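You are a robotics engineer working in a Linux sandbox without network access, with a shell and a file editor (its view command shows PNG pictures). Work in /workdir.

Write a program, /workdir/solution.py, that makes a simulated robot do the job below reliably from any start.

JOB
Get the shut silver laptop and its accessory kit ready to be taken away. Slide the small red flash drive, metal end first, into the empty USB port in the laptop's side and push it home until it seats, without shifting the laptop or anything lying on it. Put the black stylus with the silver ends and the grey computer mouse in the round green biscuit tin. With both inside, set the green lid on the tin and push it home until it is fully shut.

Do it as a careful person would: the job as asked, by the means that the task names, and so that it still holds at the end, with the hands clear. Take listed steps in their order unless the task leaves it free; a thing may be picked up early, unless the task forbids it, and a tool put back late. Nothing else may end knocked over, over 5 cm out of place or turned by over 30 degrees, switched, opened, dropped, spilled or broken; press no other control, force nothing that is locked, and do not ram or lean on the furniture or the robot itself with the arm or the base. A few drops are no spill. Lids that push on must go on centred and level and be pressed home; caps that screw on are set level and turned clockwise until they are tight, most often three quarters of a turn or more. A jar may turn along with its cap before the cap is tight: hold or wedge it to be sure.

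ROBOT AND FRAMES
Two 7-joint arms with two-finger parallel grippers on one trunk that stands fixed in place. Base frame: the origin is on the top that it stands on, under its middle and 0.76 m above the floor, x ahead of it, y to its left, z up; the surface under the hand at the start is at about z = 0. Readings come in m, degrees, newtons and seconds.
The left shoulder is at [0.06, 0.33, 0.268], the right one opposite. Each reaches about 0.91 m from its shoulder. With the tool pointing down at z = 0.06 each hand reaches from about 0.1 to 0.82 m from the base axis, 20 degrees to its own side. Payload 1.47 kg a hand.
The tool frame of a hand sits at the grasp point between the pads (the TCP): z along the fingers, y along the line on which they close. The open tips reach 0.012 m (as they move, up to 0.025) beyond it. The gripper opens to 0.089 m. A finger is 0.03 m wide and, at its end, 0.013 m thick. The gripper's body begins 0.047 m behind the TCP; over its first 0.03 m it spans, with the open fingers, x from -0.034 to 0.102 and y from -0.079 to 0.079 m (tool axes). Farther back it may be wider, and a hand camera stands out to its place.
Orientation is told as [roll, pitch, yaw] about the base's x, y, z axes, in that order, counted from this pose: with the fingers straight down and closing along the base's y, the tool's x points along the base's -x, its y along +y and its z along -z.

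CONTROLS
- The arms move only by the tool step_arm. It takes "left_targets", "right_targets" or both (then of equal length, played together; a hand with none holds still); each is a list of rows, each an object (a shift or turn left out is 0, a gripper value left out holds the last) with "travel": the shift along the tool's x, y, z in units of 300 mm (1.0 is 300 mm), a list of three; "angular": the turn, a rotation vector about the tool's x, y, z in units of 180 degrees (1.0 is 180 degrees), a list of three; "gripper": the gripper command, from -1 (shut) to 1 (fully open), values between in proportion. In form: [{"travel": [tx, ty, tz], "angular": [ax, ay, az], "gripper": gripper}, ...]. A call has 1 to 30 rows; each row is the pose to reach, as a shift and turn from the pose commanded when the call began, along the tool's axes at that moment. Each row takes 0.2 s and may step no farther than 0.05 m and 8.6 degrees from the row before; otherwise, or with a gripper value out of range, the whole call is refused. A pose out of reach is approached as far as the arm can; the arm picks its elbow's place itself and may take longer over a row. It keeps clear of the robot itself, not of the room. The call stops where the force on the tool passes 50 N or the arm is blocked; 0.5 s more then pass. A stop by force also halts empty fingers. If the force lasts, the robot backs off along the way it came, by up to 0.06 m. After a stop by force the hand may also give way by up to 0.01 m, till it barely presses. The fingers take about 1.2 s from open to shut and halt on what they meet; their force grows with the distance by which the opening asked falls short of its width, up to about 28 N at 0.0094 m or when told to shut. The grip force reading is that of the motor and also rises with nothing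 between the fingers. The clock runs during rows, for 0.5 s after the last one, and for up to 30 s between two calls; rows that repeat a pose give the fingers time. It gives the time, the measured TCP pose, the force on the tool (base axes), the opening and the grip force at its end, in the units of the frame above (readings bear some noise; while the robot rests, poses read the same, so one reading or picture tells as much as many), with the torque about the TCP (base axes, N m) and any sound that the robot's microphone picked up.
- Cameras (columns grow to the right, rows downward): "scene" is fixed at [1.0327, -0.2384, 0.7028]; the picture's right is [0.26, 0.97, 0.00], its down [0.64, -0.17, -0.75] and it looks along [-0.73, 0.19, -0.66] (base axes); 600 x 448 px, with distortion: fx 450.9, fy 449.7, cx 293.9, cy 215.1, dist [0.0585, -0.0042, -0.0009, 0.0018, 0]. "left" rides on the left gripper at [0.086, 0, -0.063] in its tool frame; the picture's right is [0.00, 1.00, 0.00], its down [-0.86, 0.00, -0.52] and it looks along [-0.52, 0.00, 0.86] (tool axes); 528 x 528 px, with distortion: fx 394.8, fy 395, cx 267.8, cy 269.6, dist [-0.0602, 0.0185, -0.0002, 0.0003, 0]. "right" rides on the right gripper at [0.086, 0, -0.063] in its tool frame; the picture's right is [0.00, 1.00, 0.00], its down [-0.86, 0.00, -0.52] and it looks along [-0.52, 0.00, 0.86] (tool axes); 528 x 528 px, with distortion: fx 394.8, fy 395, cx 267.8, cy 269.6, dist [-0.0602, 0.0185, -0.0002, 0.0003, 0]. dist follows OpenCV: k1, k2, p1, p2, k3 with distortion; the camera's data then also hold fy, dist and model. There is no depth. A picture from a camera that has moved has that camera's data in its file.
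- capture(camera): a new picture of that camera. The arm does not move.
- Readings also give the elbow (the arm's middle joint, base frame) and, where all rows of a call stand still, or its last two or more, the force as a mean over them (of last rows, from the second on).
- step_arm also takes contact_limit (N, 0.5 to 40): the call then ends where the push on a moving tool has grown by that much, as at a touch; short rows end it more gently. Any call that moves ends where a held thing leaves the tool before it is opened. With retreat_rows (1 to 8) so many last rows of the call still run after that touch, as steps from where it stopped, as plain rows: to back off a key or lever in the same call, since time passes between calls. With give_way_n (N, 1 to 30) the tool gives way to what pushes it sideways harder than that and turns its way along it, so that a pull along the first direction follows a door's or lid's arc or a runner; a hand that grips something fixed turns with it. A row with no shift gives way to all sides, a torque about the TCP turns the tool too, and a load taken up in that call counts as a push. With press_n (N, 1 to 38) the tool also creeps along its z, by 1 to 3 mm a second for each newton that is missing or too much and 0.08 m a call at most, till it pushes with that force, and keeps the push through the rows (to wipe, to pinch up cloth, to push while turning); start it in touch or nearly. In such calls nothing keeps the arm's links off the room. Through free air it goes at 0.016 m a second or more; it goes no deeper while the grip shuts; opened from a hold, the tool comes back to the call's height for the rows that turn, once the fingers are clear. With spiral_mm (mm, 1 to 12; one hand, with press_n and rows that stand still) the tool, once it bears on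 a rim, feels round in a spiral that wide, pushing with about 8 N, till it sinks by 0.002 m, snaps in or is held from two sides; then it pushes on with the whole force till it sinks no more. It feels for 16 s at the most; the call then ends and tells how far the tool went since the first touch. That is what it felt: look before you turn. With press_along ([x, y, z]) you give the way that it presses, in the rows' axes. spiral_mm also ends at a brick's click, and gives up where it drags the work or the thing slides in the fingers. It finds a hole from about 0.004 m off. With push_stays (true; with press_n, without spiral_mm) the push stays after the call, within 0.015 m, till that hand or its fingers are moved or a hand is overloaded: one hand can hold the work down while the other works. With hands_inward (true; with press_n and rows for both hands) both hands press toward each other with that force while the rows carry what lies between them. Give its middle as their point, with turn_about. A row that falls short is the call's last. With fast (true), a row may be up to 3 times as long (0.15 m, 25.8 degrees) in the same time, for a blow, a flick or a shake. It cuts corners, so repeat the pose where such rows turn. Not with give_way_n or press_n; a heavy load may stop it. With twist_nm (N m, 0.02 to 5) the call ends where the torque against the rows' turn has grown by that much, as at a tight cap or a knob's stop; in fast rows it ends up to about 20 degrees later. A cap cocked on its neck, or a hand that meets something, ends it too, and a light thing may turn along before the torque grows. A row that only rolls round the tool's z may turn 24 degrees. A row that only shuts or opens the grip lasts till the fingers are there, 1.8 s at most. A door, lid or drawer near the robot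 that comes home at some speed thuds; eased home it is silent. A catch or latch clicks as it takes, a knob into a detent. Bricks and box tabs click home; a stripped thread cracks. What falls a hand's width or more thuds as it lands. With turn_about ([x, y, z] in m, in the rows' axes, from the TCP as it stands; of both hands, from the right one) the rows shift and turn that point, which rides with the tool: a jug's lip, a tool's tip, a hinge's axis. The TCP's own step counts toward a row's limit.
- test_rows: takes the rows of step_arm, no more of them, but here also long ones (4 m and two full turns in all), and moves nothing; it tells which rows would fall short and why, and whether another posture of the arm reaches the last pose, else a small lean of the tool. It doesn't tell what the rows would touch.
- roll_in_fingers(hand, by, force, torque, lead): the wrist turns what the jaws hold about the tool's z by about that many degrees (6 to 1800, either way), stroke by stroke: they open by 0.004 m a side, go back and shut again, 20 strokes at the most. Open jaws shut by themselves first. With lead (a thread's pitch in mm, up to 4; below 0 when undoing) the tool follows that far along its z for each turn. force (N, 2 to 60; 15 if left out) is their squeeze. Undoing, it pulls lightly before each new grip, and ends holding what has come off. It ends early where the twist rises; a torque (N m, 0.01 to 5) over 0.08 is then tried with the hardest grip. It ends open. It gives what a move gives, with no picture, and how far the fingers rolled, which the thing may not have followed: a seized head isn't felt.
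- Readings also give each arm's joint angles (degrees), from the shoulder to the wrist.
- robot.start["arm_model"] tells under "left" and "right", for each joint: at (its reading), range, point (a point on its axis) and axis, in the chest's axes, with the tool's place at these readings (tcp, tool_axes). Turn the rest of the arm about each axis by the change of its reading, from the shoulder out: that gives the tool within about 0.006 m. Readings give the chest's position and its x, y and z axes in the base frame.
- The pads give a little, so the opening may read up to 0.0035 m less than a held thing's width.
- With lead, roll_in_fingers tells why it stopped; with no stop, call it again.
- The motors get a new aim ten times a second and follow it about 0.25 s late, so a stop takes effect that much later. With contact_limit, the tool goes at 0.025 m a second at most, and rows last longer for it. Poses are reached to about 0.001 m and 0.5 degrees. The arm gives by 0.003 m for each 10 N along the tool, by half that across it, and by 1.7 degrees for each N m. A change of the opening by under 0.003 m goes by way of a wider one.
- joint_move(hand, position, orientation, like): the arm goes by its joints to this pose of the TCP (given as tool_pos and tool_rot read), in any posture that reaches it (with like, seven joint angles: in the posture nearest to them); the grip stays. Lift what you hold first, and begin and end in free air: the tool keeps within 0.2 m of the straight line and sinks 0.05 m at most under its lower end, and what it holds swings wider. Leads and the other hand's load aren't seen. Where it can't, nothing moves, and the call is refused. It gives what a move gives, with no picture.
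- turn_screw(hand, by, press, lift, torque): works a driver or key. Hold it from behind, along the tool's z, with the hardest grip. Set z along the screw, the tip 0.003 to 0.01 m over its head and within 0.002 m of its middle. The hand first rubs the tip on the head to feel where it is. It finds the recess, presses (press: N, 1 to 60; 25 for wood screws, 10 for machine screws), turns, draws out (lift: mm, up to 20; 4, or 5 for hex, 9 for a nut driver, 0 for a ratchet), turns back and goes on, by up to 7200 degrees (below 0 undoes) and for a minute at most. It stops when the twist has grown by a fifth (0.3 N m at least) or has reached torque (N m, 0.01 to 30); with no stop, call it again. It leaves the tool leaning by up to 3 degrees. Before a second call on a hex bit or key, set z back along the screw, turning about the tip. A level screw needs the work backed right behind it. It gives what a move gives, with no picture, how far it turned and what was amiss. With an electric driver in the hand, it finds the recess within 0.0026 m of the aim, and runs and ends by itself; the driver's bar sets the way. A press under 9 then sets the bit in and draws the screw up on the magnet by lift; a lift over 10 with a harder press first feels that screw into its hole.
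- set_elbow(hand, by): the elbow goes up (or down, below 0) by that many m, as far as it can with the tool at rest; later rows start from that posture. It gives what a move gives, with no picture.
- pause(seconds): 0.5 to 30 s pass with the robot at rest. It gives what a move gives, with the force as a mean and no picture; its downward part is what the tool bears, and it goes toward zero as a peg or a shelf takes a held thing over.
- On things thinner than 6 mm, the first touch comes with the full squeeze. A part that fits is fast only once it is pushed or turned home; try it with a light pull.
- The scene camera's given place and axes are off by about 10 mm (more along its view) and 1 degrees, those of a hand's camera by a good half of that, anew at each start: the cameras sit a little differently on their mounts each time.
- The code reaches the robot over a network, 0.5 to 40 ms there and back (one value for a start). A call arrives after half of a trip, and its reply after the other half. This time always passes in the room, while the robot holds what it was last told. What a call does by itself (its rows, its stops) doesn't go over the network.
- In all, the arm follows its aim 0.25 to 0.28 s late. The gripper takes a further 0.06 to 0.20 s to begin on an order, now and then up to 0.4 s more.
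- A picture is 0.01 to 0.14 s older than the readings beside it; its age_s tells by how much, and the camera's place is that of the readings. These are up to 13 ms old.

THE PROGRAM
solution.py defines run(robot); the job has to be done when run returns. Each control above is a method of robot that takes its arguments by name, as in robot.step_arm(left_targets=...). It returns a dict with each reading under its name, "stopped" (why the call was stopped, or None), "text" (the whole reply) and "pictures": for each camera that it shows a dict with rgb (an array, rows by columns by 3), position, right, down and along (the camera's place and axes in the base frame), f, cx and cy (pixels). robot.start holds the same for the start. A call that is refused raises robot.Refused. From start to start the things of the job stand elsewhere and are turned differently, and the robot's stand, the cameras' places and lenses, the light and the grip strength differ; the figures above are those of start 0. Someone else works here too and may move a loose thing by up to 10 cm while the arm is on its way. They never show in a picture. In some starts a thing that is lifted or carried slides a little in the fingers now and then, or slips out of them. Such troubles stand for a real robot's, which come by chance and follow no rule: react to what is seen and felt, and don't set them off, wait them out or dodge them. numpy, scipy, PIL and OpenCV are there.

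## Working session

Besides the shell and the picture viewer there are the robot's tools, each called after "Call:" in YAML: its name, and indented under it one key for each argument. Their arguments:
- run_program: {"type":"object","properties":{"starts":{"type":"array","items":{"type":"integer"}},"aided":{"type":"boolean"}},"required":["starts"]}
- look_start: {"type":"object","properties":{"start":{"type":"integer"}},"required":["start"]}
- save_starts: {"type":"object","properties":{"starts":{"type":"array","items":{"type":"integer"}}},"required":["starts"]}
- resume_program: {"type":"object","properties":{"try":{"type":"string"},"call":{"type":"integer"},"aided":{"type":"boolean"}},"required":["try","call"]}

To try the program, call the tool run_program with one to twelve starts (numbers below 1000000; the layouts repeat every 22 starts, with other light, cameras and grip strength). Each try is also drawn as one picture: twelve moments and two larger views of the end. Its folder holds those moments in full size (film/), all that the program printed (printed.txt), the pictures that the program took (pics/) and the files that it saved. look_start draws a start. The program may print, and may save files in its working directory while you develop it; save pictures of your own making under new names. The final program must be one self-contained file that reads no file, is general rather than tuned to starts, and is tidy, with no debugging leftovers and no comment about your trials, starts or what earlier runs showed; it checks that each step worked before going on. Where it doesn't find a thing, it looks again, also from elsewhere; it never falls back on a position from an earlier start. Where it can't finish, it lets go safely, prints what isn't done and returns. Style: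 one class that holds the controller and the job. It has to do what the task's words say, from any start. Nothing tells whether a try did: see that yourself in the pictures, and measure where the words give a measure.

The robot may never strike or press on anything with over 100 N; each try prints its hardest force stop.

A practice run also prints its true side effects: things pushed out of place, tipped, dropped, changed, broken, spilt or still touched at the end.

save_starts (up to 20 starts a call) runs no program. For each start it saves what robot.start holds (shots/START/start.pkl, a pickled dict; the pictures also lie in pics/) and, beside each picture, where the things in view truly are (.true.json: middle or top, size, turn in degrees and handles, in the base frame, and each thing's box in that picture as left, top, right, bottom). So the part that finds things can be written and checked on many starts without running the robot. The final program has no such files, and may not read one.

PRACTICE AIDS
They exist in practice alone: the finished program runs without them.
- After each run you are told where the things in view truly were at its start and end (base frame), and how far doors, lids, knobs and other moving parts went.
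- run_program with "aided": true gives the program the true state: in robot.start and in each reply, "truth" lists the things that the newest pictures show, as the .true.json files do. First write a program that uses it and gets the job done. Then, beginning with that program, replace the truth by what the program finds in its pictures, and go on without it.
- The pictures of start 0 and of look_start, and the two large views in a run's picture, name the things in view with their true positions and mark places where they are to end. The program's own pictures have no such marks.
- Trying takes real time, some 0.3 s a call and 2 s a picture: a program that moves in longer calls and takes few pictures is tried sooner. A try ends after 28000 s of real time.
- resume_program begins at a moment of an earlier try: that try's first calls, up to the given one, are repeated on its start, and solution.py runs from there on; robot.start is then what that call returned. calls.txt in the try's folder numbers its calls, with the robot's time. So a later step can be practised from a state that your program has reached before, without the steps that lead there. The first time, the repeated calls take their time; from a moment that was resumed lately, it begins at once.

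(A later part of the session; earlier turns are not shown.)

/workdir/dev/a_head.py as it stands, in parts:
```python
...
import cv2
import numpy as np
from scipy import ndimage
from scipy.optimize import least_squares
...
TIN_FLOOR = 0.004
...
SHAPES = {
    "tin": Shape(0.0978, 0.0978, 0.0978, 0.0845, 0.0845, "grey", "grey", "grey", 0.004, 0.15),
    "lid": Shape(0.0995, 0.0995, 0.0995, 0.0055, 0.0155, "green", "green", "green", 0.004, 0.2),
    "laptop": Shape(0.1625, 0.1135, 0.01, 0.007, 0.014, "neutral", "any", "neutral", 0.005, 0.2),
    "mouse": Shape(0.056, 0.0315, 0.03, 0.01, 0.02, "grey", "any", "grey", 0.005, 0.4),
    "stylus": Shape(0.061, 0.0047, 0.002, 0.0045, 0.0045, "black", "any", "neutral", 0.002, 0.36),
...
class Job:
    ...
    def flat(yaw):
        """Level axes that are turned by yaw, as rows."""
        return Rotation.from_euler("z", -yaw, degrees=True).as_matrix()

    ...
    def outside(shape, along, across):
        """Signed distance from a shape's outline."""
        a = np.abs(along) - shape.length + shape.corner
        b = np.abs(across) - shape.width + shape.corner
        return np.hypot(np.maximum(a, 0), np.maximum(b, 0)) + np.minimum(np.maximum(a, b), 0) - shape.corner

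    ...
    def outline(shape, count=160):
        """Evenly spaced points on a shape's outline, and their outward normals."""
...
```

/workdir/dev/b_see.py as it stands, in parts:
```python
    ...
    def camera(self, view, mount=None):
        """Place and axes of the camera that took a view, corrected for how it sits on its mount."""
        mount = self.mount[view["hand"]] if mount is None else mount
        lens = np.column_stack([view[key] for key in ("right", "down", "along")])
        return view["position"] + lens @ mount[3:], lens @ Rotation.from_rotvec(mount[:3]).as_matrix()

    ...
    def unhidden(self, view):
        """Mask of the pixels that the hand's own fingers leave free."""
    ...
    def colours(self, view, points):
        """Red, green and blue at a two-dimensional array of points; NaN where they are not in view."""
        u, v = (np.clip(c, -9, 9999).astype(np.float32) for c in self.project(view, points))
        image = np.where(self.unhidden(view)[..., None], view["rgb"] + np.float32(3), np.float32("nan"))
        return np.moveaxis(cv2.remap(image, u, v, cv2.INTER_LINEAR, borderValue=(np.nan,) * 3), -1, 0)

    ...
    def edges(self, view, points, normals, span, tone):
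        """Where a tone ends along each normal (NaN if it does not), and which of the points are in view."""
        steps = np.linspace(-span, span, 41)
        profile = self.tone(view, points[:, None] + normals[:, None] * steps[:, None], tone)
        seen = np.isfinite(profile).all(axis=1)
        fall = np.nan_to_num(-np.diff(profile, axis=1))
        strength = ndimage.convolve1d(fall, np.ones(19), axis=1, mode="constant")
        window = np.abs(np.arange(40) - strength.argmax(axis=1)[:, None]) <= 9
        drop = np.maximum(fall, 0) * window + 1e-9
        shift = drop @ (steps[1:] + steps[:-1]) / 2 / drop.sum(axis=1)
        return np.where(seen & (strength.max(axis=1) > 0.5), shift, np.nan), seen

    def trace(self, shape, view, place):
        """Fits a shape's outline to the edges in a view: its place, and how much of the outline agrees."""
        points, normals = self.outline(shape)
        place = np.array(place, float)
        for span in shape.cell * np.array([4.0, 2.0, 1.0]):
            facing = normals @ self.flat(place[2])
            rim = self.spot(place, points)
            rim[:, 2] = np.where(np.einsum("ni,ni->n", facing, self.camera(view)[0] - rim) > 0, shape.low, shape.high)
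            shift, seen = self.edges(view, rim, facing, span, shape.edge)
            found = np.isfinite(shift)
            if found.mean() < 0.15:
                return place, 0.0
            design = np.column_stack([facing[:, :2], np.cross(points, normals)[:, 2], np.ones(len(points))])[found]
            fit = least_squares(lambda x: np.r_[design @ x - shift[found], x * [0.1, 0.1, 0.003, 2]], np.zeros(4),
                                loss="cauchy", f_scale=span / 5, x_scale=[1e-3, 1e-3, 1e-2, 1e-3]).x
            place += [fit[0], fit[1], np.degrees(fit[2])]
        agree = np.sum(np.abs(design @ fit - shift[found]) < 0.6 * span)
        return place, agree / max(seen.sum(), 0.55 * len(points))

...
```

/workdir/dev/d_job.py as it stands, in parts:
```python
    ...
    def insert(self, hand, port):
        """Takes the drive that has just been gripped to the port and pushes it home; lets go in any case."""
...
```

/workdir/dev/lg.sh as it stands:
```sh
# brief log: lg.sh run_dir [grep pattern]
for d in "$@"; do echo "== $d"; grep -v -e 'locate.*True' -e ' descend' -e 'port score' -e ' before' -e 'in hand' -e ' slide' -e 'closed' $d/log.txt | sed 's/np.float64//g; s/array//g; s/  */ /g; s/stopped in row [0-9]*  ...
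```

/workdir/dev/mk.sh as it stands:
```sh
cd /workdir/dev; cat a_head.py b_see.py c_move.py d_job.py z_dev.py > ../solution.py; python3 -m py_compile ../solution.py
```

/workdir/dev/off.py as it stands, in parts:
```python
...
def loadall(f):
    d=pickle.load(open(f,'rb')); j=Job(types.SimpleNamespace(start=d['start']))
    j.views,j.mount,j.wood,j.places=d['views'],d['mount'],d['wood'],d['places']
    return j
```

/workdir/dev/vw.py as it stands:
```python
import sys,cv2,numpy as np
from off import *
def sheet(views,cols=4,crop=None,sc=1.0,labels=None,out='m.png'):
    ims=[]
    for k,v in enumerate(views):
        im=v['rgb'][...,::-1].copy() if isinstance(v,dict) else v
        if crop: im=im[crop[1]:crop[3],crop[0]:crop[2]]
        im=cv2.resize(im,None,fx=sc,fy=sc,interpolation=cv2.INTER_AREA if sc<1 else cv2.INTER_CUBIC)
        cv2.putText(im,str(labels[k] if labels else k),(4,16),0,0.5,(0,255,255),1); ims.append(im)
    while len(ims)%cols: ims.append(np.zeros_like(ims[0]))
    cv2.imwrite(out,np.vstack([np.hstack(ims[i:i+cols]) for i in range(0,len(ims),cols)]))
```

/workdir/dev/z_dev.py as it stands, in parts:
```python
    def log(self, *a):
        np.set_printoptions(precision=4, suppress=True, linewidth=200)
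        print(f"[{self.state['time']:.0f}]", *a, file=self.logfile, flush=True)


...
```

View /workdir/dev/m.png

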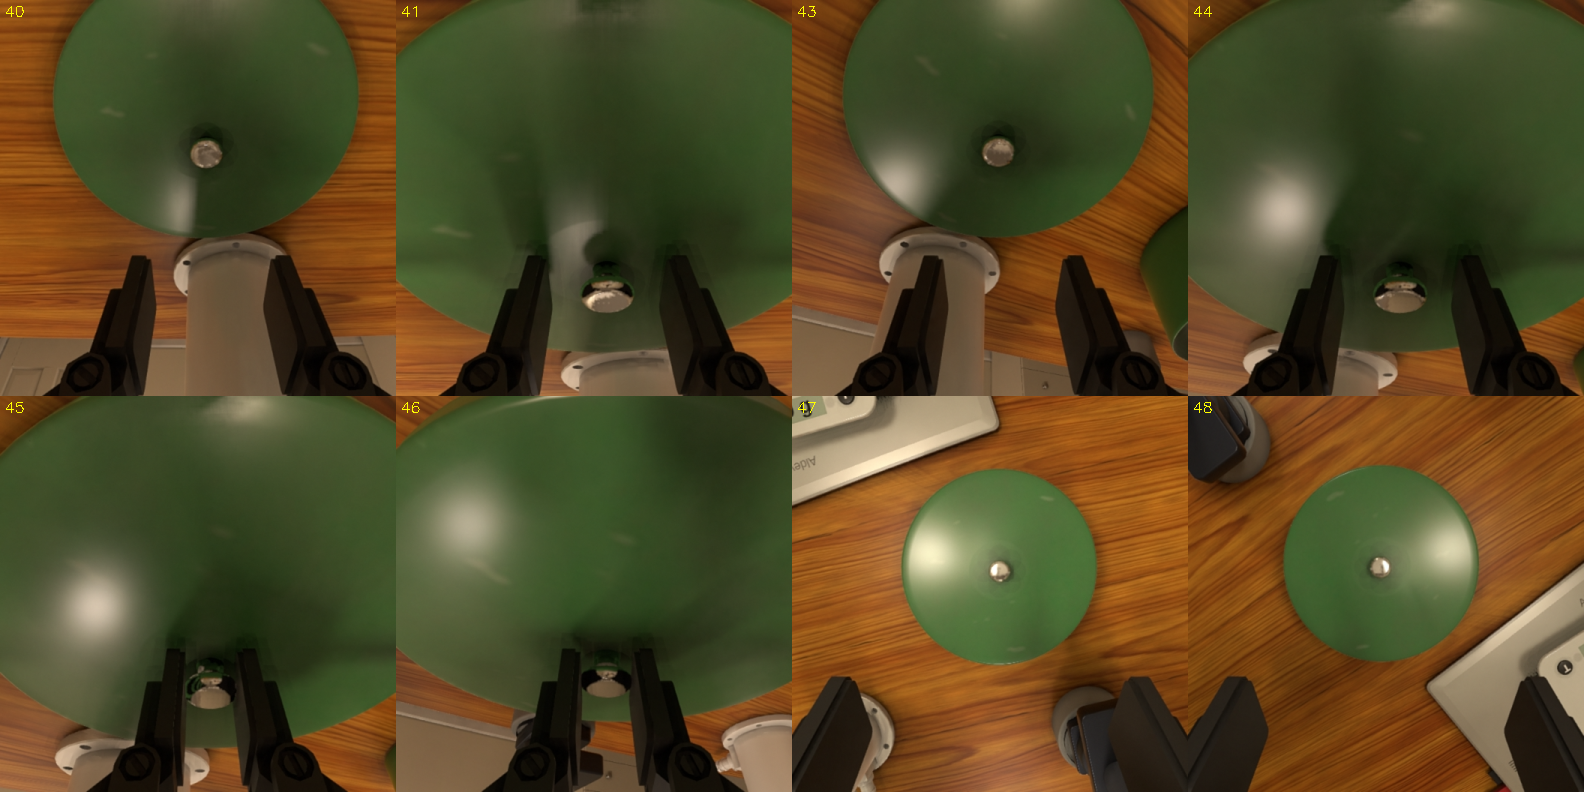

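```bash
cd /workdir/dev; grep -n 'mouse' ../runs/017_start61/log.txt | sed 's/  */ /g' | cut -c1-150; python3 - <<'E'
from vw import *
j=loadall('../runs/017_start61/all.pkl')
ix=[i for i,v in enumerate(j.views) if i>22 and v['pose'][1]<-0.05 and v['pose'][0]<0.4]
for i in ix: v=j.views[i]; print(i,v['hand'],np.round(v['pose'],3),round(v['width'],4))
ix=ix[-8:]
sheet([j.views[i] for i in ix],4,None,0.75,ix)
E
```

```text
4:[55] locate mouse True [ 0.0561 -0.1833 57.8671] 0.83/0.70 0.37/0.55 0.36/0.47
32:[212] locate mouse True [ 0.0588 -0.1861 58.1568] 0.93/0.88 0.62/0.88
33:[218] approach mouse left (0.012, 0, 12, 0) cost 0.55 crowd 3.5 [ 76. -2. 10. 115. 9. 58. -40.]
34:[220] locate mouse True [ 0.0585 -0.187 57.6448] 0.95/0.90 0.62/0.58 0.62/0.90
35:[220] descend mouse False shift [-0.2148 -0.994 -0. -0.512 0. 0. ]
36:[229] locate mouse False [ 0.0585 -0.187 57.6448]
37:[235] locate mouse True [ 0.1533 -0.2075 49.3354] 0.93/0.93
49:[244] approach mouse left (0.012, 180, -12, 0) cost 1.42 crowd 4.9 [ 76. 6. -0. 105. 11. 63. 120.]
50:[246] locate mouse True [ 0.152 -0.2083 49.5457] 0.92/0.83 0.62/0.83
51:[246] descend mouse False shift [-1.3533 -0.7326 0. 0.2103 0. 0. ]
52:[254] locate mouse False [ 0.152 -0.2083 49.5457] 0.46/0.54 0.62/0.52
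53:[264] locate mouse True [ 0.1531 -0.2072 46.72 ] 0.91/0.92 0.38/0.48 0.62/0.92
68:[280] approach mouse right (-0.012, 0, 25, 0) cost 1.37 crowd 0.6 [ 74. -47. -17. 145. -5. 105. -162.]
69:[283] locate mouse True [ 0.153 -0.2093 46.3519] 0.90/0.91 0.62/0.92
70:[283] descend mouse False shift [-0.1354 -2.0503 0. -0.3681 0. 0. ]
71:[291] locate mouse True [ 0.1554 -0.2097 43.1215] 0.60/0.86 0.62/0.87
72:[291] descend mouse True shift [ 2.0507 -0.0644 0. -3.2304 0. 0. ]
73:[293] closed mouse 0.0632 [ 0.1478 -0.2134 0.0302 46. 25. 0. ]
74:[293] berth mouse 1.24 [ 0.1703 0.0376 0.0342 256. 25. 0. ] 0.0067
27 left [ 0.06 -0.14  0.3  89.5  23.8   0.2 ] 0.0885
28 left [ 0.07 -0.17  0.14 58.4  12.3   0.  ] 0.0843
29 left [ 0.07 -0.17  0.03 57.5  11.8  -0.  ] 0.0843
30 left [ 0.06 -0.14  0.3  90.   23.9   0.  ] 0.0885
31 left [   0.16   -0.2     0.14 -130.3   -12.2     0.2 ] 0.0844
32 left [   0.16   -0.2     0.03 -130.3   -12.     -0.1 ] 0.0844
33 left [ 0.14 -0.16  0.3  99.7  24.    0.1 ] 0.0883
34 right [ 0.15 -0.21  0.14 46.6  24.9   0.  ] 0.0836
35 right [ 0.15 -0.21  0.03 46.   25.    0.  ] 0.0836
```

View /workdir/dev/m.png

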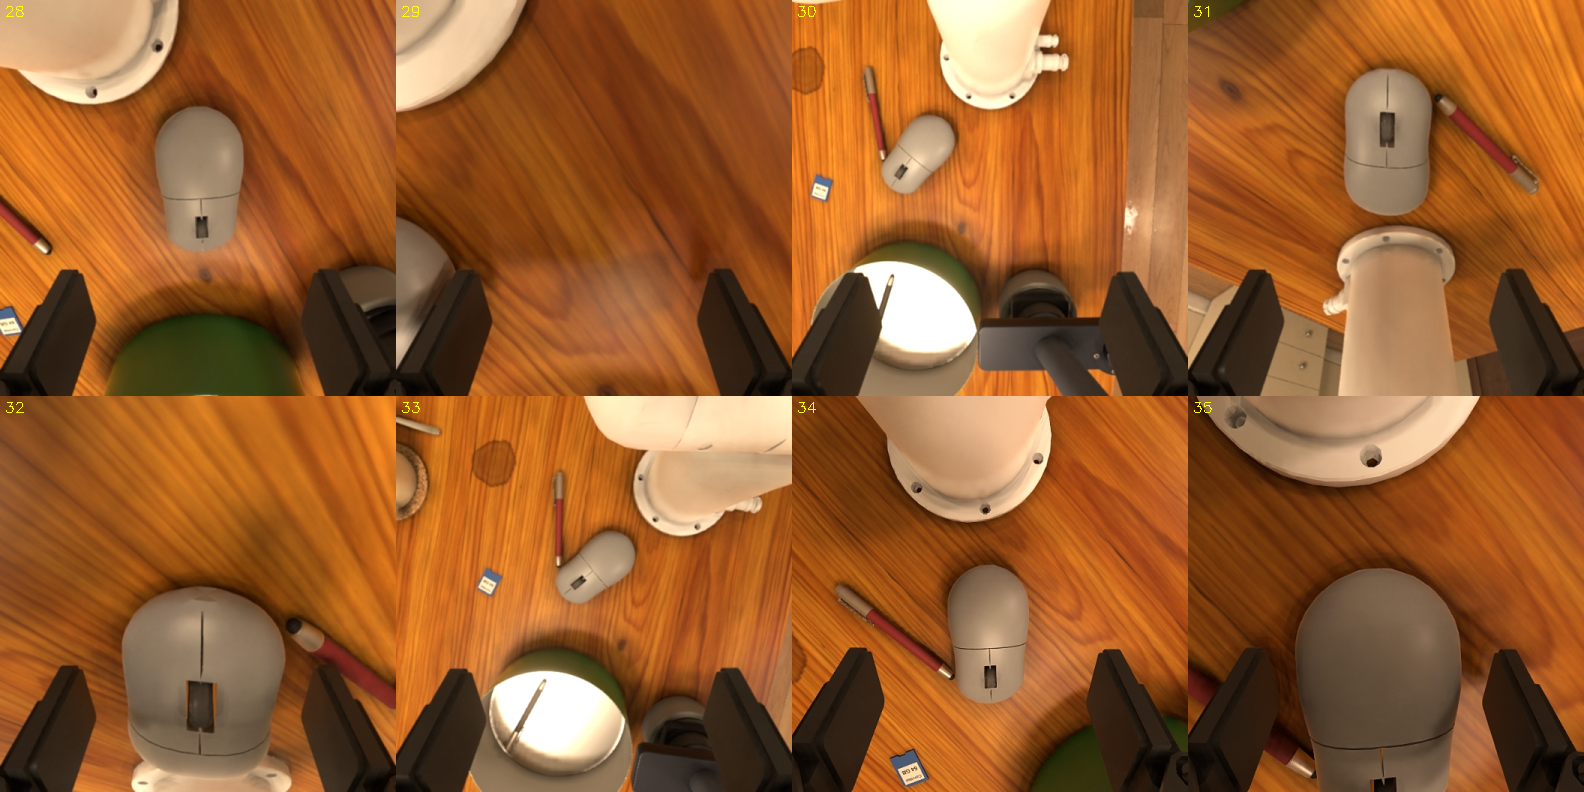

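```bash
cd /workdir/dev; python3 - <<'E'
from vw import *
ims=[];lab=[]
for r in sorted(glob.glob('../runs/01[67]_start*')):
    try: j=loadall(r+'/all.pkl')
    except Exception as e: continue
    if 'tin' not in j.places: continue
    t=j.places['tin']; g=np.arange(-0.11,0.11,0.001)
    grid=np.stack(np.meshgrid(g+t[0],g+t[1],[0.008],indexing='ij'),-1)[:,:,0]
    c=[]
    for i,v in enumerate(j.views):
        if i<14 or v['pose'][2]<0.25: continue
        o=j.camera(v)[0]
        col=j.colours(v,grid)
        if np.isfinite(col[0]).mean()>0.8 and np.linalg.norm(o[:2]-t[:2])<0.12: c.append((i,col))
    for i,col in c[:2]+c[-1:]:
        ims.append(np.nan_to_num(np.moveaxis(col,0,-1)).clip(0,255).astype(np.uint8)[...,::-1].copy()); lab.append(r[-2:]+':'+str(i))
sheet(ims,8,None,0.9,lab)
E
```

```text
(no output)
```

View /workdir/dev/m.png

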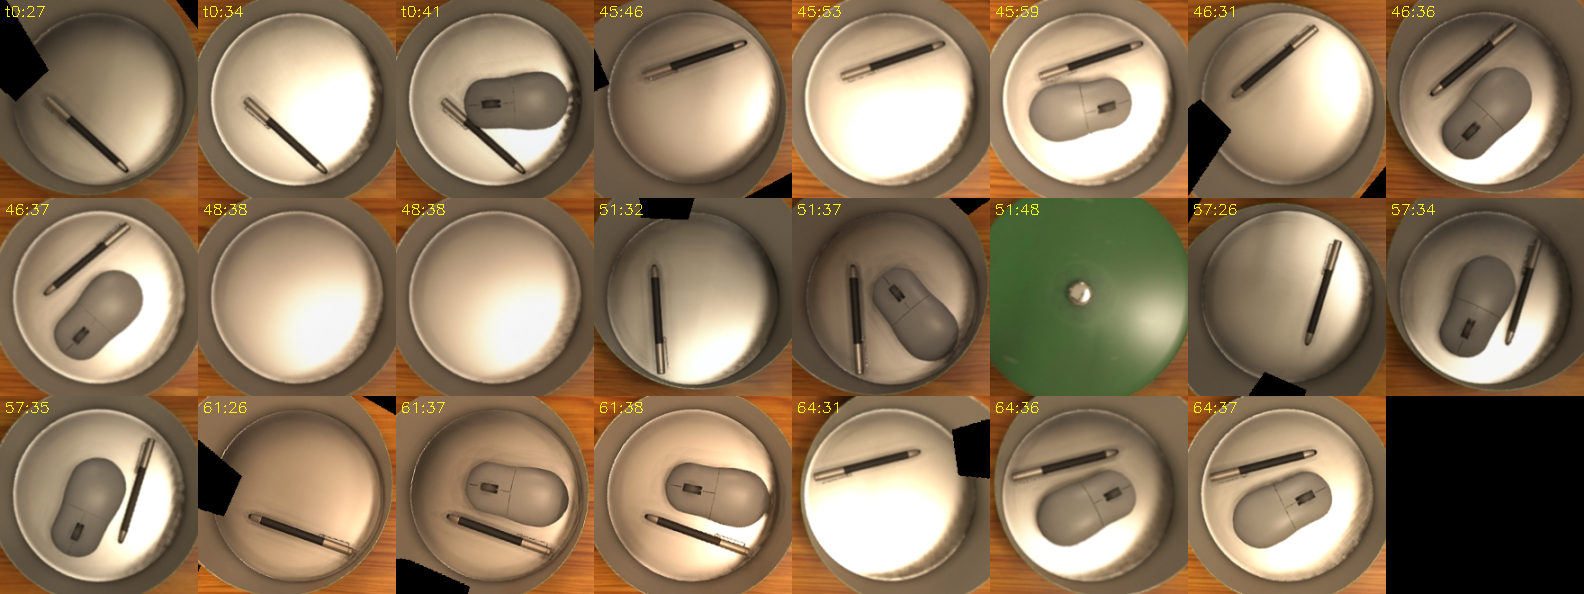

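```bash
cd /workdir/dev; cat > t6.py <<'E'
from vw import *
def in_tin(self, name, view, thr=0.035, grow=2):
    shape, cell = SHAPES[name], 0.001
    offsets = np.moveaxis(np.mgrid[-100:101, -100:101], 0, -1) * cell
    floor = np.insert(offsets + self.places["tin"][:2], 2, TIN_FLOOR + shape.low, axis=2)
    slope = ndimage.gaussian_gradient_magnitude(np.log(self.colours(view, floor).sum(axis=0)), 1.0)
    marks = ndimage.binary_dilation((slope > thr) & (np.linalg.norm(offsets, axis=2) < 0.086), iterations=grow)
    found = []
    for yaw in np.arange(0.0, 180.0, 3.0):
        ring = np.abs(self.outside(shape, *np.moveaxis(offsets @ self.flat(yaw)[:2, :2].T, -1, 0))) < cell
        share = cv2.filter2D(marks * 1.0, -1, ring / ring.sum(), borderType=cv2.BORDER_CONSTANT)
        found.append((share.max(), [*offsets.reshape(-1, 2)[share.argmax()], yaw]))
    return max(found), marks
ims=[];lab=[]
for r in sorted(glob.glob('../runs/01[67]_start*')):
    try: j=loadall(r+'/all.pkl')
    except Exception as e: continue
    t=j.places['tin']; g=np.arange(-0.09,0.09,0.002)
    grid=np.stack(np.meshgrid(g+t[0],g+t[1],[0.008],indexing='ij'),-1)[:,:,0]
    n=0
    for i,v in enumerate(j.views):
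        if v['pose'][2]<0.25: continue
        o=j.camera(v)[0]
        col=j.colours(v,grid)
        if np.isfinite(col[0]).mean()>0.85 and np.linalg.norm(o[:2]-t[:2])<0.14:
            if i<14:
                n+=1
                if n>1: continue
            (a,m),(b,m2)=in_tin(j,'stylus',v,grow=1),in_tin(j,'mouse',v,grow=2)
            ims.append(cv2.cvtColor((m*160).astype(np.uint8),cv2.COLOR_GRAY2BGR)); lab.append(f'{r[-2:]}:{i} {a[0]:.2f} {b[0]:.2f}')
sheet(ims,9,None,0.85,lab)
E
python3 t6.py
```

```text
(no output)
```

View /workdir/dev/m.png

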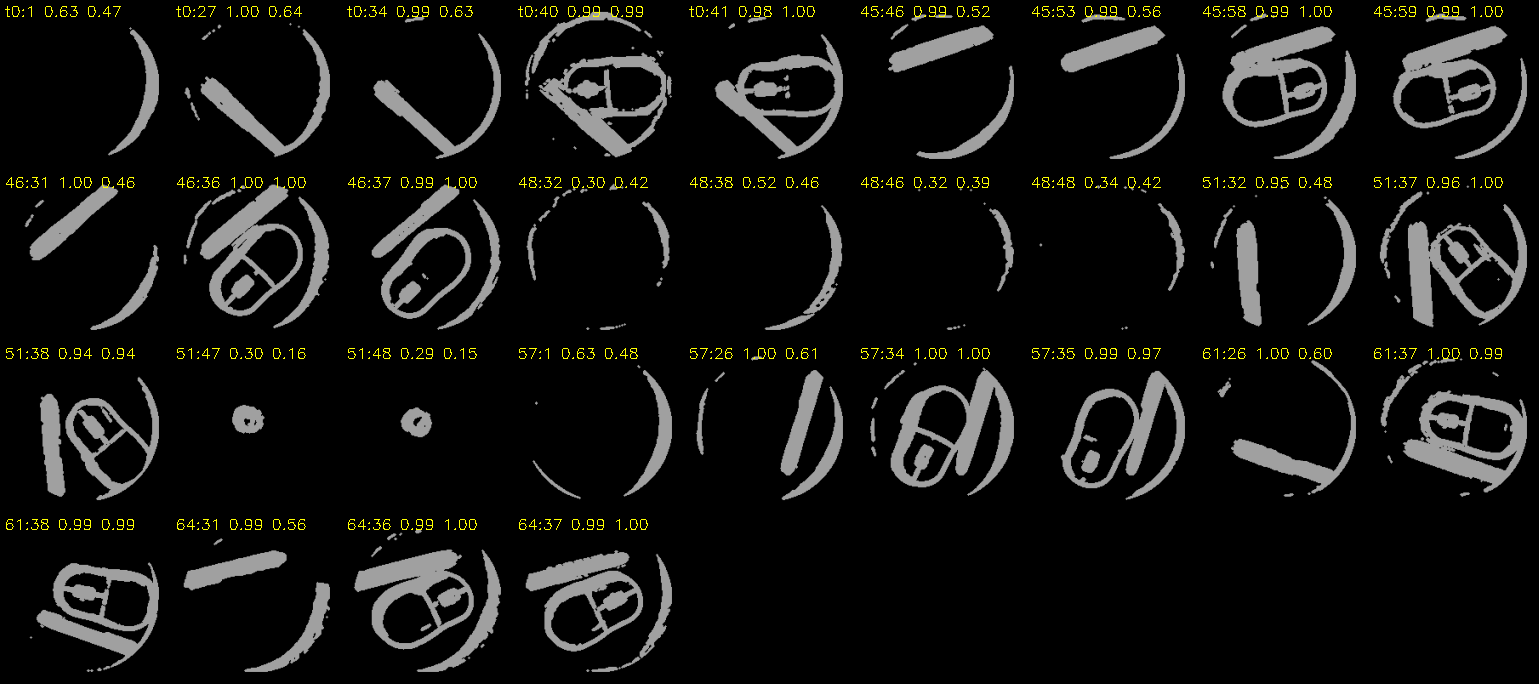

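```bash
cd /workdir/dev; cat > t6.py <<'E'
from vw import *
def in_tin(self, name, view, thr=0.035, grow=2, R=0.086):
    shape, cell = SHAPES[name], 0.001
    offsets = np.moveaxis(np.mgrid[-100:101, -100:101], 0, -1) * cell
    floor = np.insert(offsets + self.places["tin"][:2], 2, TIN_FLOOR + shape.low, axis=2)
    slope = ndimage.gaussian_gradient_magnitude(np.log(self.colours(view, floor).sum(axis=0)), 1.0)
    marks = ndimage.binary_dilation((slope > thr) & (np.linalg.norm(offsets, axis=2) < R), iterations=grow)
    found = []
    for yaw in np.arange(0.0, 180.0, 4.0):
        ring = np.abs(self.outside(shape, *np.moveaxis(offsets @ self.flat(yaw)[:2, :2].T, -1, 0))) < cell
        share = cv2.filter2D(marks * 1.0, -1, ring / ring.sum(), borderType=cv2.BORDER_CONSTANT)
        found.append((share.max(), [*offsets.reshape(-1, 2)[share.argmax()], yaw]))
    return max(found)[0]
J={r:loadall(glob.glob(f'../runs/01[67]_start{r}')[0]+'/all.pkl') for r in (0,45,46,48,51,57,61,64)}
empty=[(0,1),(48,32),(48,38),(48,46),(57,1)]
sty=[(0,27),(0,34),(45,46),(45,53),(46,31),(51,32),(57,26),(61,26),(64,31)]
both=[(0,41),(45,58),(45,59),(46,36),(46,37),(51,37),(51,38),(57,34),(57,35),(61,37),(61,38),(64,36),(64,37)]
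for thr,grow,R in product((0.035,0.05,0.07),(2,),(0.086,0.09)):
    f=lambda n,L:[in_tin(J[r],n,J[r].views[i],thr,grow,R) for r,i in L]
    print(thr,grow,R,'stylus',round(max(f('stylus',empty)),2),round(min(f('stylus',sty)),2),'mouse',round(max(f('mouse',sty)),2),np.sort(f('mouse',both))[:3])
E
python3 t6.py
cat > t7.py <<'E'
from vw import *
def lid_in_hand(self, view, centre, tilt, spans):
    shape, axes = SHAPES["lid"], self.axes(view["pose"])
    points, normals = self.outline(shape, 320)
    lens = (self.camera(view)[0] - view["pose"][:3]) @ axes
    for span in spans:
        turn = Rotation.from_euler("y", -tilt, degrees=True).as_matrix()
        rim, facing = centre + points @ turn.T, normals @ turn.T
        shift, seen = self.edges(view, view["pose"][:3] + rim @ axes.T, facing @ axes.T, span, "green")
        found = np.isfinite(shift)
        if found.sum() < 15:
            return None
        slope = -np.einsum("ni,ni->n", facing, rim - lens) / ((rim - lens) @ turn[:, 2])
        design = np.column_stack([normals[:, :2], slope, slope * points[:, 0]])[found]
        fit = least_squares(lambda x: np.r_[design @ x - shift[found], x * [0.1, 0.1, 0.1, 0.01]], np.zeros(4),
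                            loss="cauchy", f_scale=span / 8, x_scale=[1e-3, 1e-3, 1e-3, 1e-2]).x
        centre, tilt = centre + turn @ fit[:3], tilt + np.degrees(fit[3])
    return centre, tilt, found.sum(), seen.sum(), np.median(np.abs(design @ fit - shift[found]))*1000, np.sqrt(np.diag(np.linalg.inv(design.T@design)))*0.3*[1,1,1,0.057]
if __name__=='__main__':
  for r in (45,46,51,57,61,64):
    j=loadall(f'../runs/017_start{r}/all.pkl'); n=0
    for i,v in enumerate(j.views):
        if 0.018<v['width']<0.05 and np.linalg.norm(v['pose'][:2]-j.places['lid'][:2])<0.01 and v['pose'][2]<0.06:
            n+=1
            if n%2==0: continue
            lid=np.round(j.places['lid'][:2]/0.01)*0.01
            centre=([*lid,SHAPES['lid'].high]-v['pose'][:3])@j.axes(v['pose'])
            o=lid_in_hand(j,v,centre,v['pose'][4],(0.016,0.008,0.004))
            print(r,i,np.round(v['pose'][4]),o and ((o[0]-centre)*1000,round(o[1]-v['pose'][4],2),int(o[2]),int(o[3]),round(o[4],2),o[5]))
E
python3 t7.py | sed 's/np.float64//g; s/array//g; s/  */ /g'
```

```text
0.035 2 0.086 stylus 0.69 0.98 mouse 0.64 [0.94 0.97 0.98]
0.035 2 0.09 stylus 0.8 1.0 mouse 0.75 [0.96 0.97 0.98]
0.05 2 0.086 stylus 0.62 0.95 mouse 0.62 [0.88 0.9  0.94]
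0.05 2 0.09 stylus 0.71 0.99 mouse 0.7 [0.91 0.93 0.94]
0.07 2 0.086 stylus 0.53 0.94 mouse 0.61 [0.75 0.79 0.89]
0.07 2 0.09 stylus 0.58 0.98 mouse 0.62 [0.79 0.89 0.89]
45 62 -0.0 None
45 68 0.0 None
45 72 0.0 (([0.17, 0.38, 0.82]), (0.17), 97, 97, (0.07), ([0.06, 0.05, 0.07, 0.06]))
46 40 0.0 (([-0.45, -0.16, 0.26]), (0.02), 80, 80, (0.1), ([0.08, 0.08, 0.11, 0.08]))
46 46 0.0 (([-0.19, 0.11, 0.22]), (0.17), 86, 86, (0.05), ([0.07, 0.08, 0.12, 0.08]))
46 52 0.0 (([-0.25, 0.55, 0.14]), (0.17), 83, 83, (0.13), ([0.07, 0.08, 0.12, 0.09]))
57 38 -0.0 None
57 44 0.0 None
57 50 -0.0 None
61 41 -12.0 (([0.43, 0.41, 0.46]), (0.0), 83, 83, (0.11), ([0.11, 0.05, 0.05, 0.04]))
61 47 -12.0 (([ 0.16, -1.27, 0.14]), (-0.0), 85, 85, (0.12), ([0.09, 0.05, 0.05, 0.04]))
61 53 0.0 None
64 40 -0.0 (([-0.32, 0.85, 1.39]), (0.51), 41, 41, (0.06), ([0.44, 0.22, 0.37, 0.28]))
64 46 0.0 None
64 52 -0.0 (([-0.99, 1.52, -1.21]), (-1.62), 45, 45, (0.08), ([0.44, 0.18, 0.83, 0.59]))
```

```bash
cd /workdir/dev; python3 - <<'E'
from vw import *
V=[];L=[]
for r,i in ((45,62),(45,72),(45,74),(57,38),(64,40),(64,52),(46,40),(61,53)):
    j=loadall(f'../runs/017_start{r}/all.pkl'); v=j.views[i]
    im=v['rgb'][...,::-1].copy(); im[~j.unhidden(v)]//=2
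    V.append(im); L.append(f"{r}:{i} {v['hand']} z{v['pose'][2]:.3f}")
sheet(V,4,None,0.72,L)
E
```

```text
(no output)
```

View /workdir/dev/m.png

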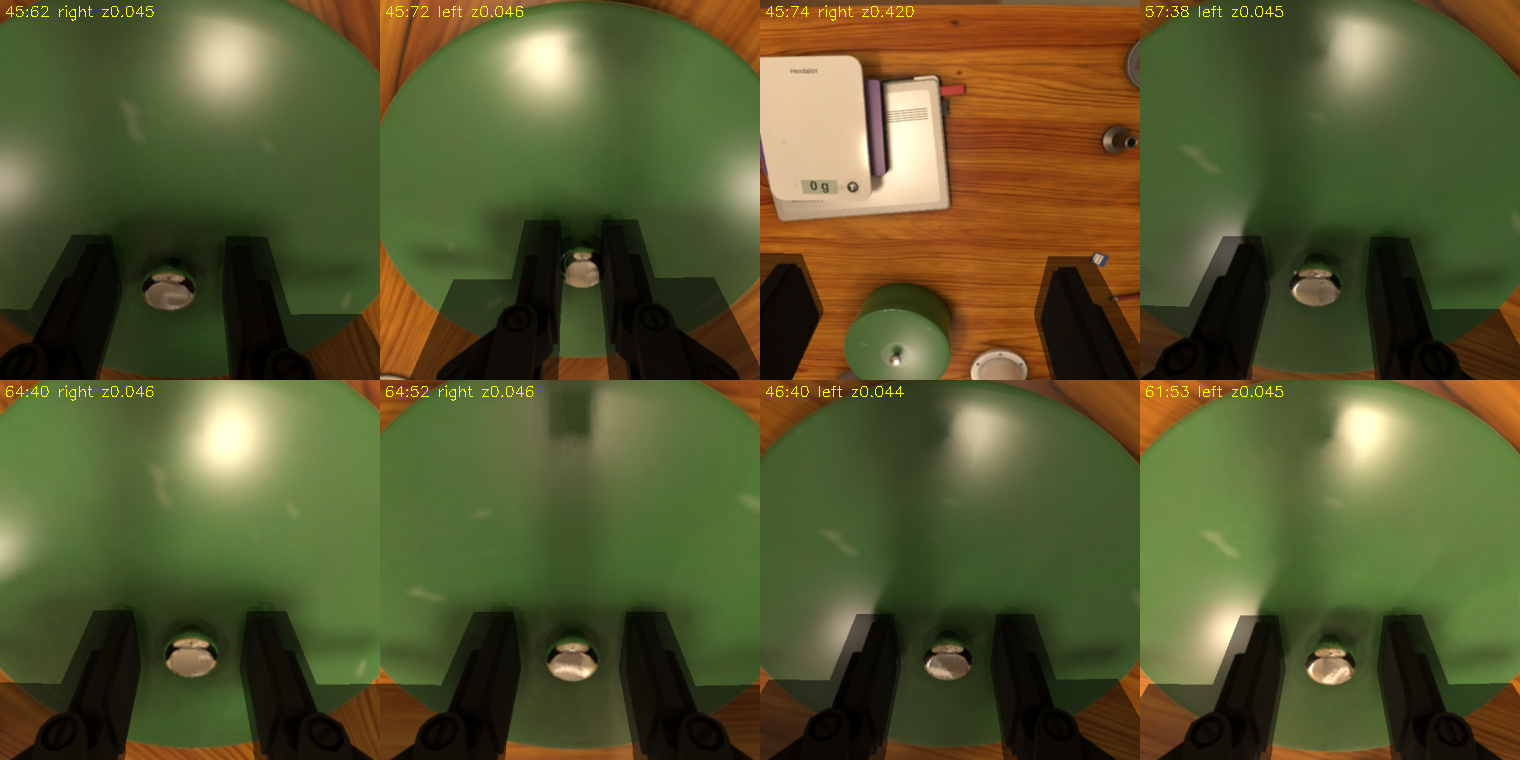

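```bash
cd /workdir/dev; python3 - <<'E'
s=open('b_see.py').read()
s=s.replace("return np.where(seen & (strength.max(axis=1) > 0.5), shift, np.nan), seen","return np.where(strength.max(axis=1) > 0.5, shift, np.nan), seen")
s=s.replace("""            found = np.isfinite(shift)
            if found.mean() < 0.15:""","""            found = seen & np.isfinite(shift)
            if found.mean() < 0.15:""")
open('b_see.py','w').write(s)
s=open('t7.py').read()
s=s.replace("(0.016,0.008,0.004))","(0.03,0.016,0.008,0.004))\n            o2=lid_in_hand(j,v,centre+[0.012,0,-0.008],v['pose'][4]+8,(0.03,0.016,0.008,0.004)); o3=lid_in_hand(j,v,centre+[-0.012,0,-0.008],v['pose'][4]-8,(0.03,0.016,0.008,0.004))")
s=s.replace("round(o[4],2),o[5]))","round(o[4],2),o[5]), *[q and o and round(np.linalg.norm(q[0]-o[0])*1000,1) for q in (o2,o3)])")
s+="""
  j=loadall('../runs/017_start51/all.pkl')
  for i in (45,46): print(lid_in_hand(j,j.views[i],np.array([0.0034,0.0008,0.0316]),-12.2,(0.03,0.016,0.008,0.004)))
"""
s=s.replace("np.set","np.set")
open('t7.py','w').write("import numpy as np\n"+s.replace("if __name__=='__main__':","np.set_printoptions(precision=4)\nif __name__=='__main__':").replace("(o[0]-centre)*1000","np.round((o[0]-centre)*1000,1)").replace("o[5])","np.round(o[5],2))"))
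E
python3 t7.py | sed 's/np.float64//g; s/array//g; s/  */ /g'
```

```text
45 62 -0.0 (([-1.2, 0.1, 0.5]), (0.3), 73, 41, (0.1), ([0.1 , 0.11, 0.15, 0.11])) 0.0 0.0
45 68 0.0 (([-1.3, 0.6, 1. ]), (0.2), 49, 24, (0.06), ([0.12, 0.14, 0.18, 0.13])) 0.0 0.0
45 72 0.0 (([0.2, 0.4, 0.8]), (0.17), 141, 97, (0.05), ([0.04, 0.04, 0.06, 0.05])) 0.0 0.0
46 40 0.0 (([-0.5, -0.2, 0.3]), (0.01), 111, 82, (0.1), ([0.05, 0.06, 0.08, 0.06])) 0.0 0.0
46 46 0.0 (([-0.2, 0.1, 0.2]), (0.15), 124, 85, (0.04), ([0.05, 0.06, 0.08, 0.06])) 0.0 0.0
46 52 0.0 (([-0.2, 0.6, 0.2]), (0.21), 119, 83, (0.14), ([0.05, 0.06, 0.08, 0.06])) 0.0 0.0
57 38 -0.0 (([0. , 0. , 0.1]), (0.24), 83, 63, (0.04), ([0.09, 0.1 , 0.14, 0.1 ])) 0.0 0.0
57 44 0.0 (([ 0.1, -0.1, 0.1]), (-0.02), 87, 67, (0.04), ([0.08, 0.1 , 0.14, 0.1 ])) 0.0 0.0
57 50 -0.0 (([-0.5, 0.4, -0.3]), (-0.19), 82, 62, (0.11), ([0.08, 0.08, 0.12, 0.09])) 0.0 0.0
61 41 -12.0 (([0.5, 0.4, 0.4]), (0.02), 107, 84, (0.11), ([0.07, 0.05, 0.04, 0.03])) 0.0 0.0
61 47 -12.0 (([ 0.1, -1.2, 0.2]), (-0.01), 100, 77, (0.14), ([0.07, 0.05, 0.05, 0.03])) 0.0 0.0
61 53 0.0 (([ 0.1, -0. , 0.4]), (0.06), 97, 73, (0.07), ([0.06, 0.07, 0.1 , 0.07])) 0.0 0.0
64 40 -0.0 (([-0.4, 1. , 1.2]), (0.38), 66, 48, (0.06), ([0.12, 0.08, 0.1 , 0.09])) 0.0 0.0
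64 46 0.0 (([-0.2, 1.7, 1.1]), (0.11), 65, 51, (0.19), ([0.14, 0.1 , 0.2 , 0.15])) 0.0 0.0
64 52 -0.0 (([0. , 1.4, 0.7]), (-0.18), 77, 57, (0.1), ([0.09, 0.07, 0.09, 0.07])) 0.0 0.0
(([0.0037, 0.0017, 0.0317]), (-12.109334446404022), np.int64(74), np.int64(54), (0.1387128813896406), ([0.0741, 0.0534, 0.0499, 0.039 ]))
(([0.0095, 0.01 , 0.0333]), (-19.191709418618114), np.int64(108), np.int64(95), (0.6159953380914236), ([0.0993, 0.0432, 0.0436, 0.0334]))
```

```bash
cd /workdir/dev; cat > t7.py <<'E'
from vw import *
def lid_in_hand(self, view, grip):
    shape, axes = SHAPES["lid"], self.axes(view["pose"])
    points, normals = self.outline(shape, 320)
    lens = (self.camera(view)[0] - view["pose"][:3]) @ axes
    for span in (0.03, 0.02, 0.012, 0.006, 0.004):
        turn = Rotation.from_euler("YX", grip[3:], degrees=True).as_matrix()
        rim, facing = grip[:3] + points @ turn, normals @ turn
        shift = self.edges(view, view["pose"][:3] + rim @ axes.T, facing @ axes.T, span, "green")[0]
        found = np.isfinite(shift)
        if found.sum() < 25:
            return None
        slope = -np.einsum("ni,ni->n", facing, rim - lens) / ((rim - lens) @ turn[2])
        design = np.column_stack([normals[:, :2], slope, slope * points[:, 0], -slope * points[:, 1]])[found]
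        fit = least_squares(lambda x: np.r_[design @ x - shift[found], x * [0.1, 0.1, 0.1, 0.01, 0.01]], np.zeros(5),
                            loss="cauchy", f_scale=span / 8, x_scale=[1e-3, 1e-3, 1e-3, 1e-2, 1e-2]).x
        grip = grip + np.r_[fit[:3] @ turn, np.degrees(fit[3:])]
    return grip, found.sum(), np.median(np.abs(design @ fit - shift[found]))*1000, np.sqrt(np.diag(np.linalg.inv(design.T@design)))*0.3*[1,1,1,0.057,0.057]
K=np.array([1000,1000,1000,1,1])
for r in (45,46,51,57,61,64):
    j=loadall(f'../runs/017_start{r}/all.pkl'); n=0
    for i,v in enumerate(j.views):
        if 0.018<v['width']<0.05 and np.linalg.norm(v['pose'][:2]-j.places['lid'][:2])<0.01 and v['pose'][2]<0.06:
            n+=1
            if n%2==0: continue
            lid=np.round(j.places['lid'][:2]/0.01)*0.01
            g=np.r_[([*lid,SHAPES['lid'].high]-v['pose'][:3])@j.axes(v['pose']),v['pose'][4:]]
            o=lid_in_hand(j,v,g)
            print(r,i,np.round(v['pose'][4]),(o[0]-g)*K,o[1],round(o[2],2),o[3],*[np.abs((lid_in_hand(j,v,g+d/K)[0]-o[0])*K).max().round(1) for d in ([10,0,-6,8,8],[-10,0,-6,-8,-8])])
j=loadall('../runs/017_start51/all.pkl')
for i in (45,46): o=lid_in_hand(j,j.views[i],np.array([0.0034,0.0008,0.0316,-12.2,0.5])); print(o[0]*K,o[1:])
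j=loadall('../runs/017_start45/all.pkl')
for i in (72,73): o=lid_in_hand(j,j.views[i],np.array([0.0,0.0,0.0316,0,0.])); print(o[0]*K,o[1:])
E
python3 t7.py | sed 's/np.float64//g; s/array//g; s/  */ /g'
```

```text
45 62 -0.0 [-0.95 -0.3 0.72 0.48 0.09] 75 0.04 [0.11 0.16 0.15 0.12 0.08] 0.0 0.0
45 68 0.0 [-1.16 0.29 1.02 0.29 0.16] 49 0.04 [0.15 0.22 0.18 0.15 0.1 ] 0.0 54.1
45 72 0.0 [ 0.18 0.56 0.82 0.17 -0.01] 142 0.03 [0.04 0.09 0.06 0.05 0.05] 0.0 0.0
46 40 0.0 [-0.46 0.03 0.24 -0. 0.04] 110 0.05 [0.05 0.11 0.08 0.06 0.06] 0.0 0.0
46 46 0.0 [-0.21 0.2 0.18 0.15 0.02] 124 0.03 [0.05 0.11 0.09 0.06 0.06] 0.0 0.0
46 52 0.0 [-0.16 0.14 0.23 0.26 0. ] 117 0.04 [0.05 0.11 0.08 0.06 0.06] 0.0 0.0
57 38 -0.0 [0.02 0.03 0.08 0.22 0.18] 83 0.04 [0.1 0.14 0.15 0.12 0.08] 0.0 0.0
57 44 0.0 [ 0.02 -0. -0.01 -0.11 -0.02] 87 0.04 [0.09 0.13 0.15 0.11 0.07] 0.0 0.0
57 50 -0.0 [-0.4 0.06 -0.12 -0.03 -0.13] 81 0.04 [0.09 0.14 0.12 0.1 0.07] 0.0 0.0
61 41 -12.0 [ 0.45 -0.13 0.46 0.02 0.08] 107 0.08 [0.07 0.15 0.04 0.03 0.05] 0.0 0.0
61 47 -12.0 [ 0.07 -0.25 0.19 -0.01 -0.04] 101 0.05 [0.07 0.15 0.05 0.03 0.05] 0.0 0.0
61 53 0.0 [ 0.08 -0.28 0.36 0.04 0.06] 99 0.04 [0.06 0.12 0.09 0.07 0.06] 0.0 0.0
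64 40 -0.0 [-0.41 0.99 1.2 0.37 -0.07] 66 0.06 [0.12 0.18 0.1 0.09 0.08] 0.0 0.0
64 46 0.0 [0.02 1.12 1.41 0.35 0.28] 67 0.05 [0.15 0.16 0.2 0.16 0.08] 0.0 0.0
64 52 -0.0 [-0.01 1.2 0.74 -0.19 -0.08] 77 0.06 [0.09 0.14 0.1 0.08 0.07] 0.0 0.0
[ 2.91 -0.19 32.14 -12.11 0.6 ] (np.int64(75), (0.08257433763227635), ([0.08, 0.17, 0.05, 0.04, 0.06]))
[ 5.15 0.42 36.25 -19.46 2.51] (np.int64(120), (0.115722197121886), ([0.08, 0.17, 0.04, 0.03, 0.04]))
[-2.47 0.31 31.41 0.37 -0.11] (np.int64(142), (0.02842877354510762), ([0.04, 0.09, 0.06, 0.05, 0.05]))
[-2.46 0.18 31.48 0.29 -0.19] (np.int64(142), (0.028421942011403713), ([0.04, 0.09, 0.06, 0.05, 0.05]))
```

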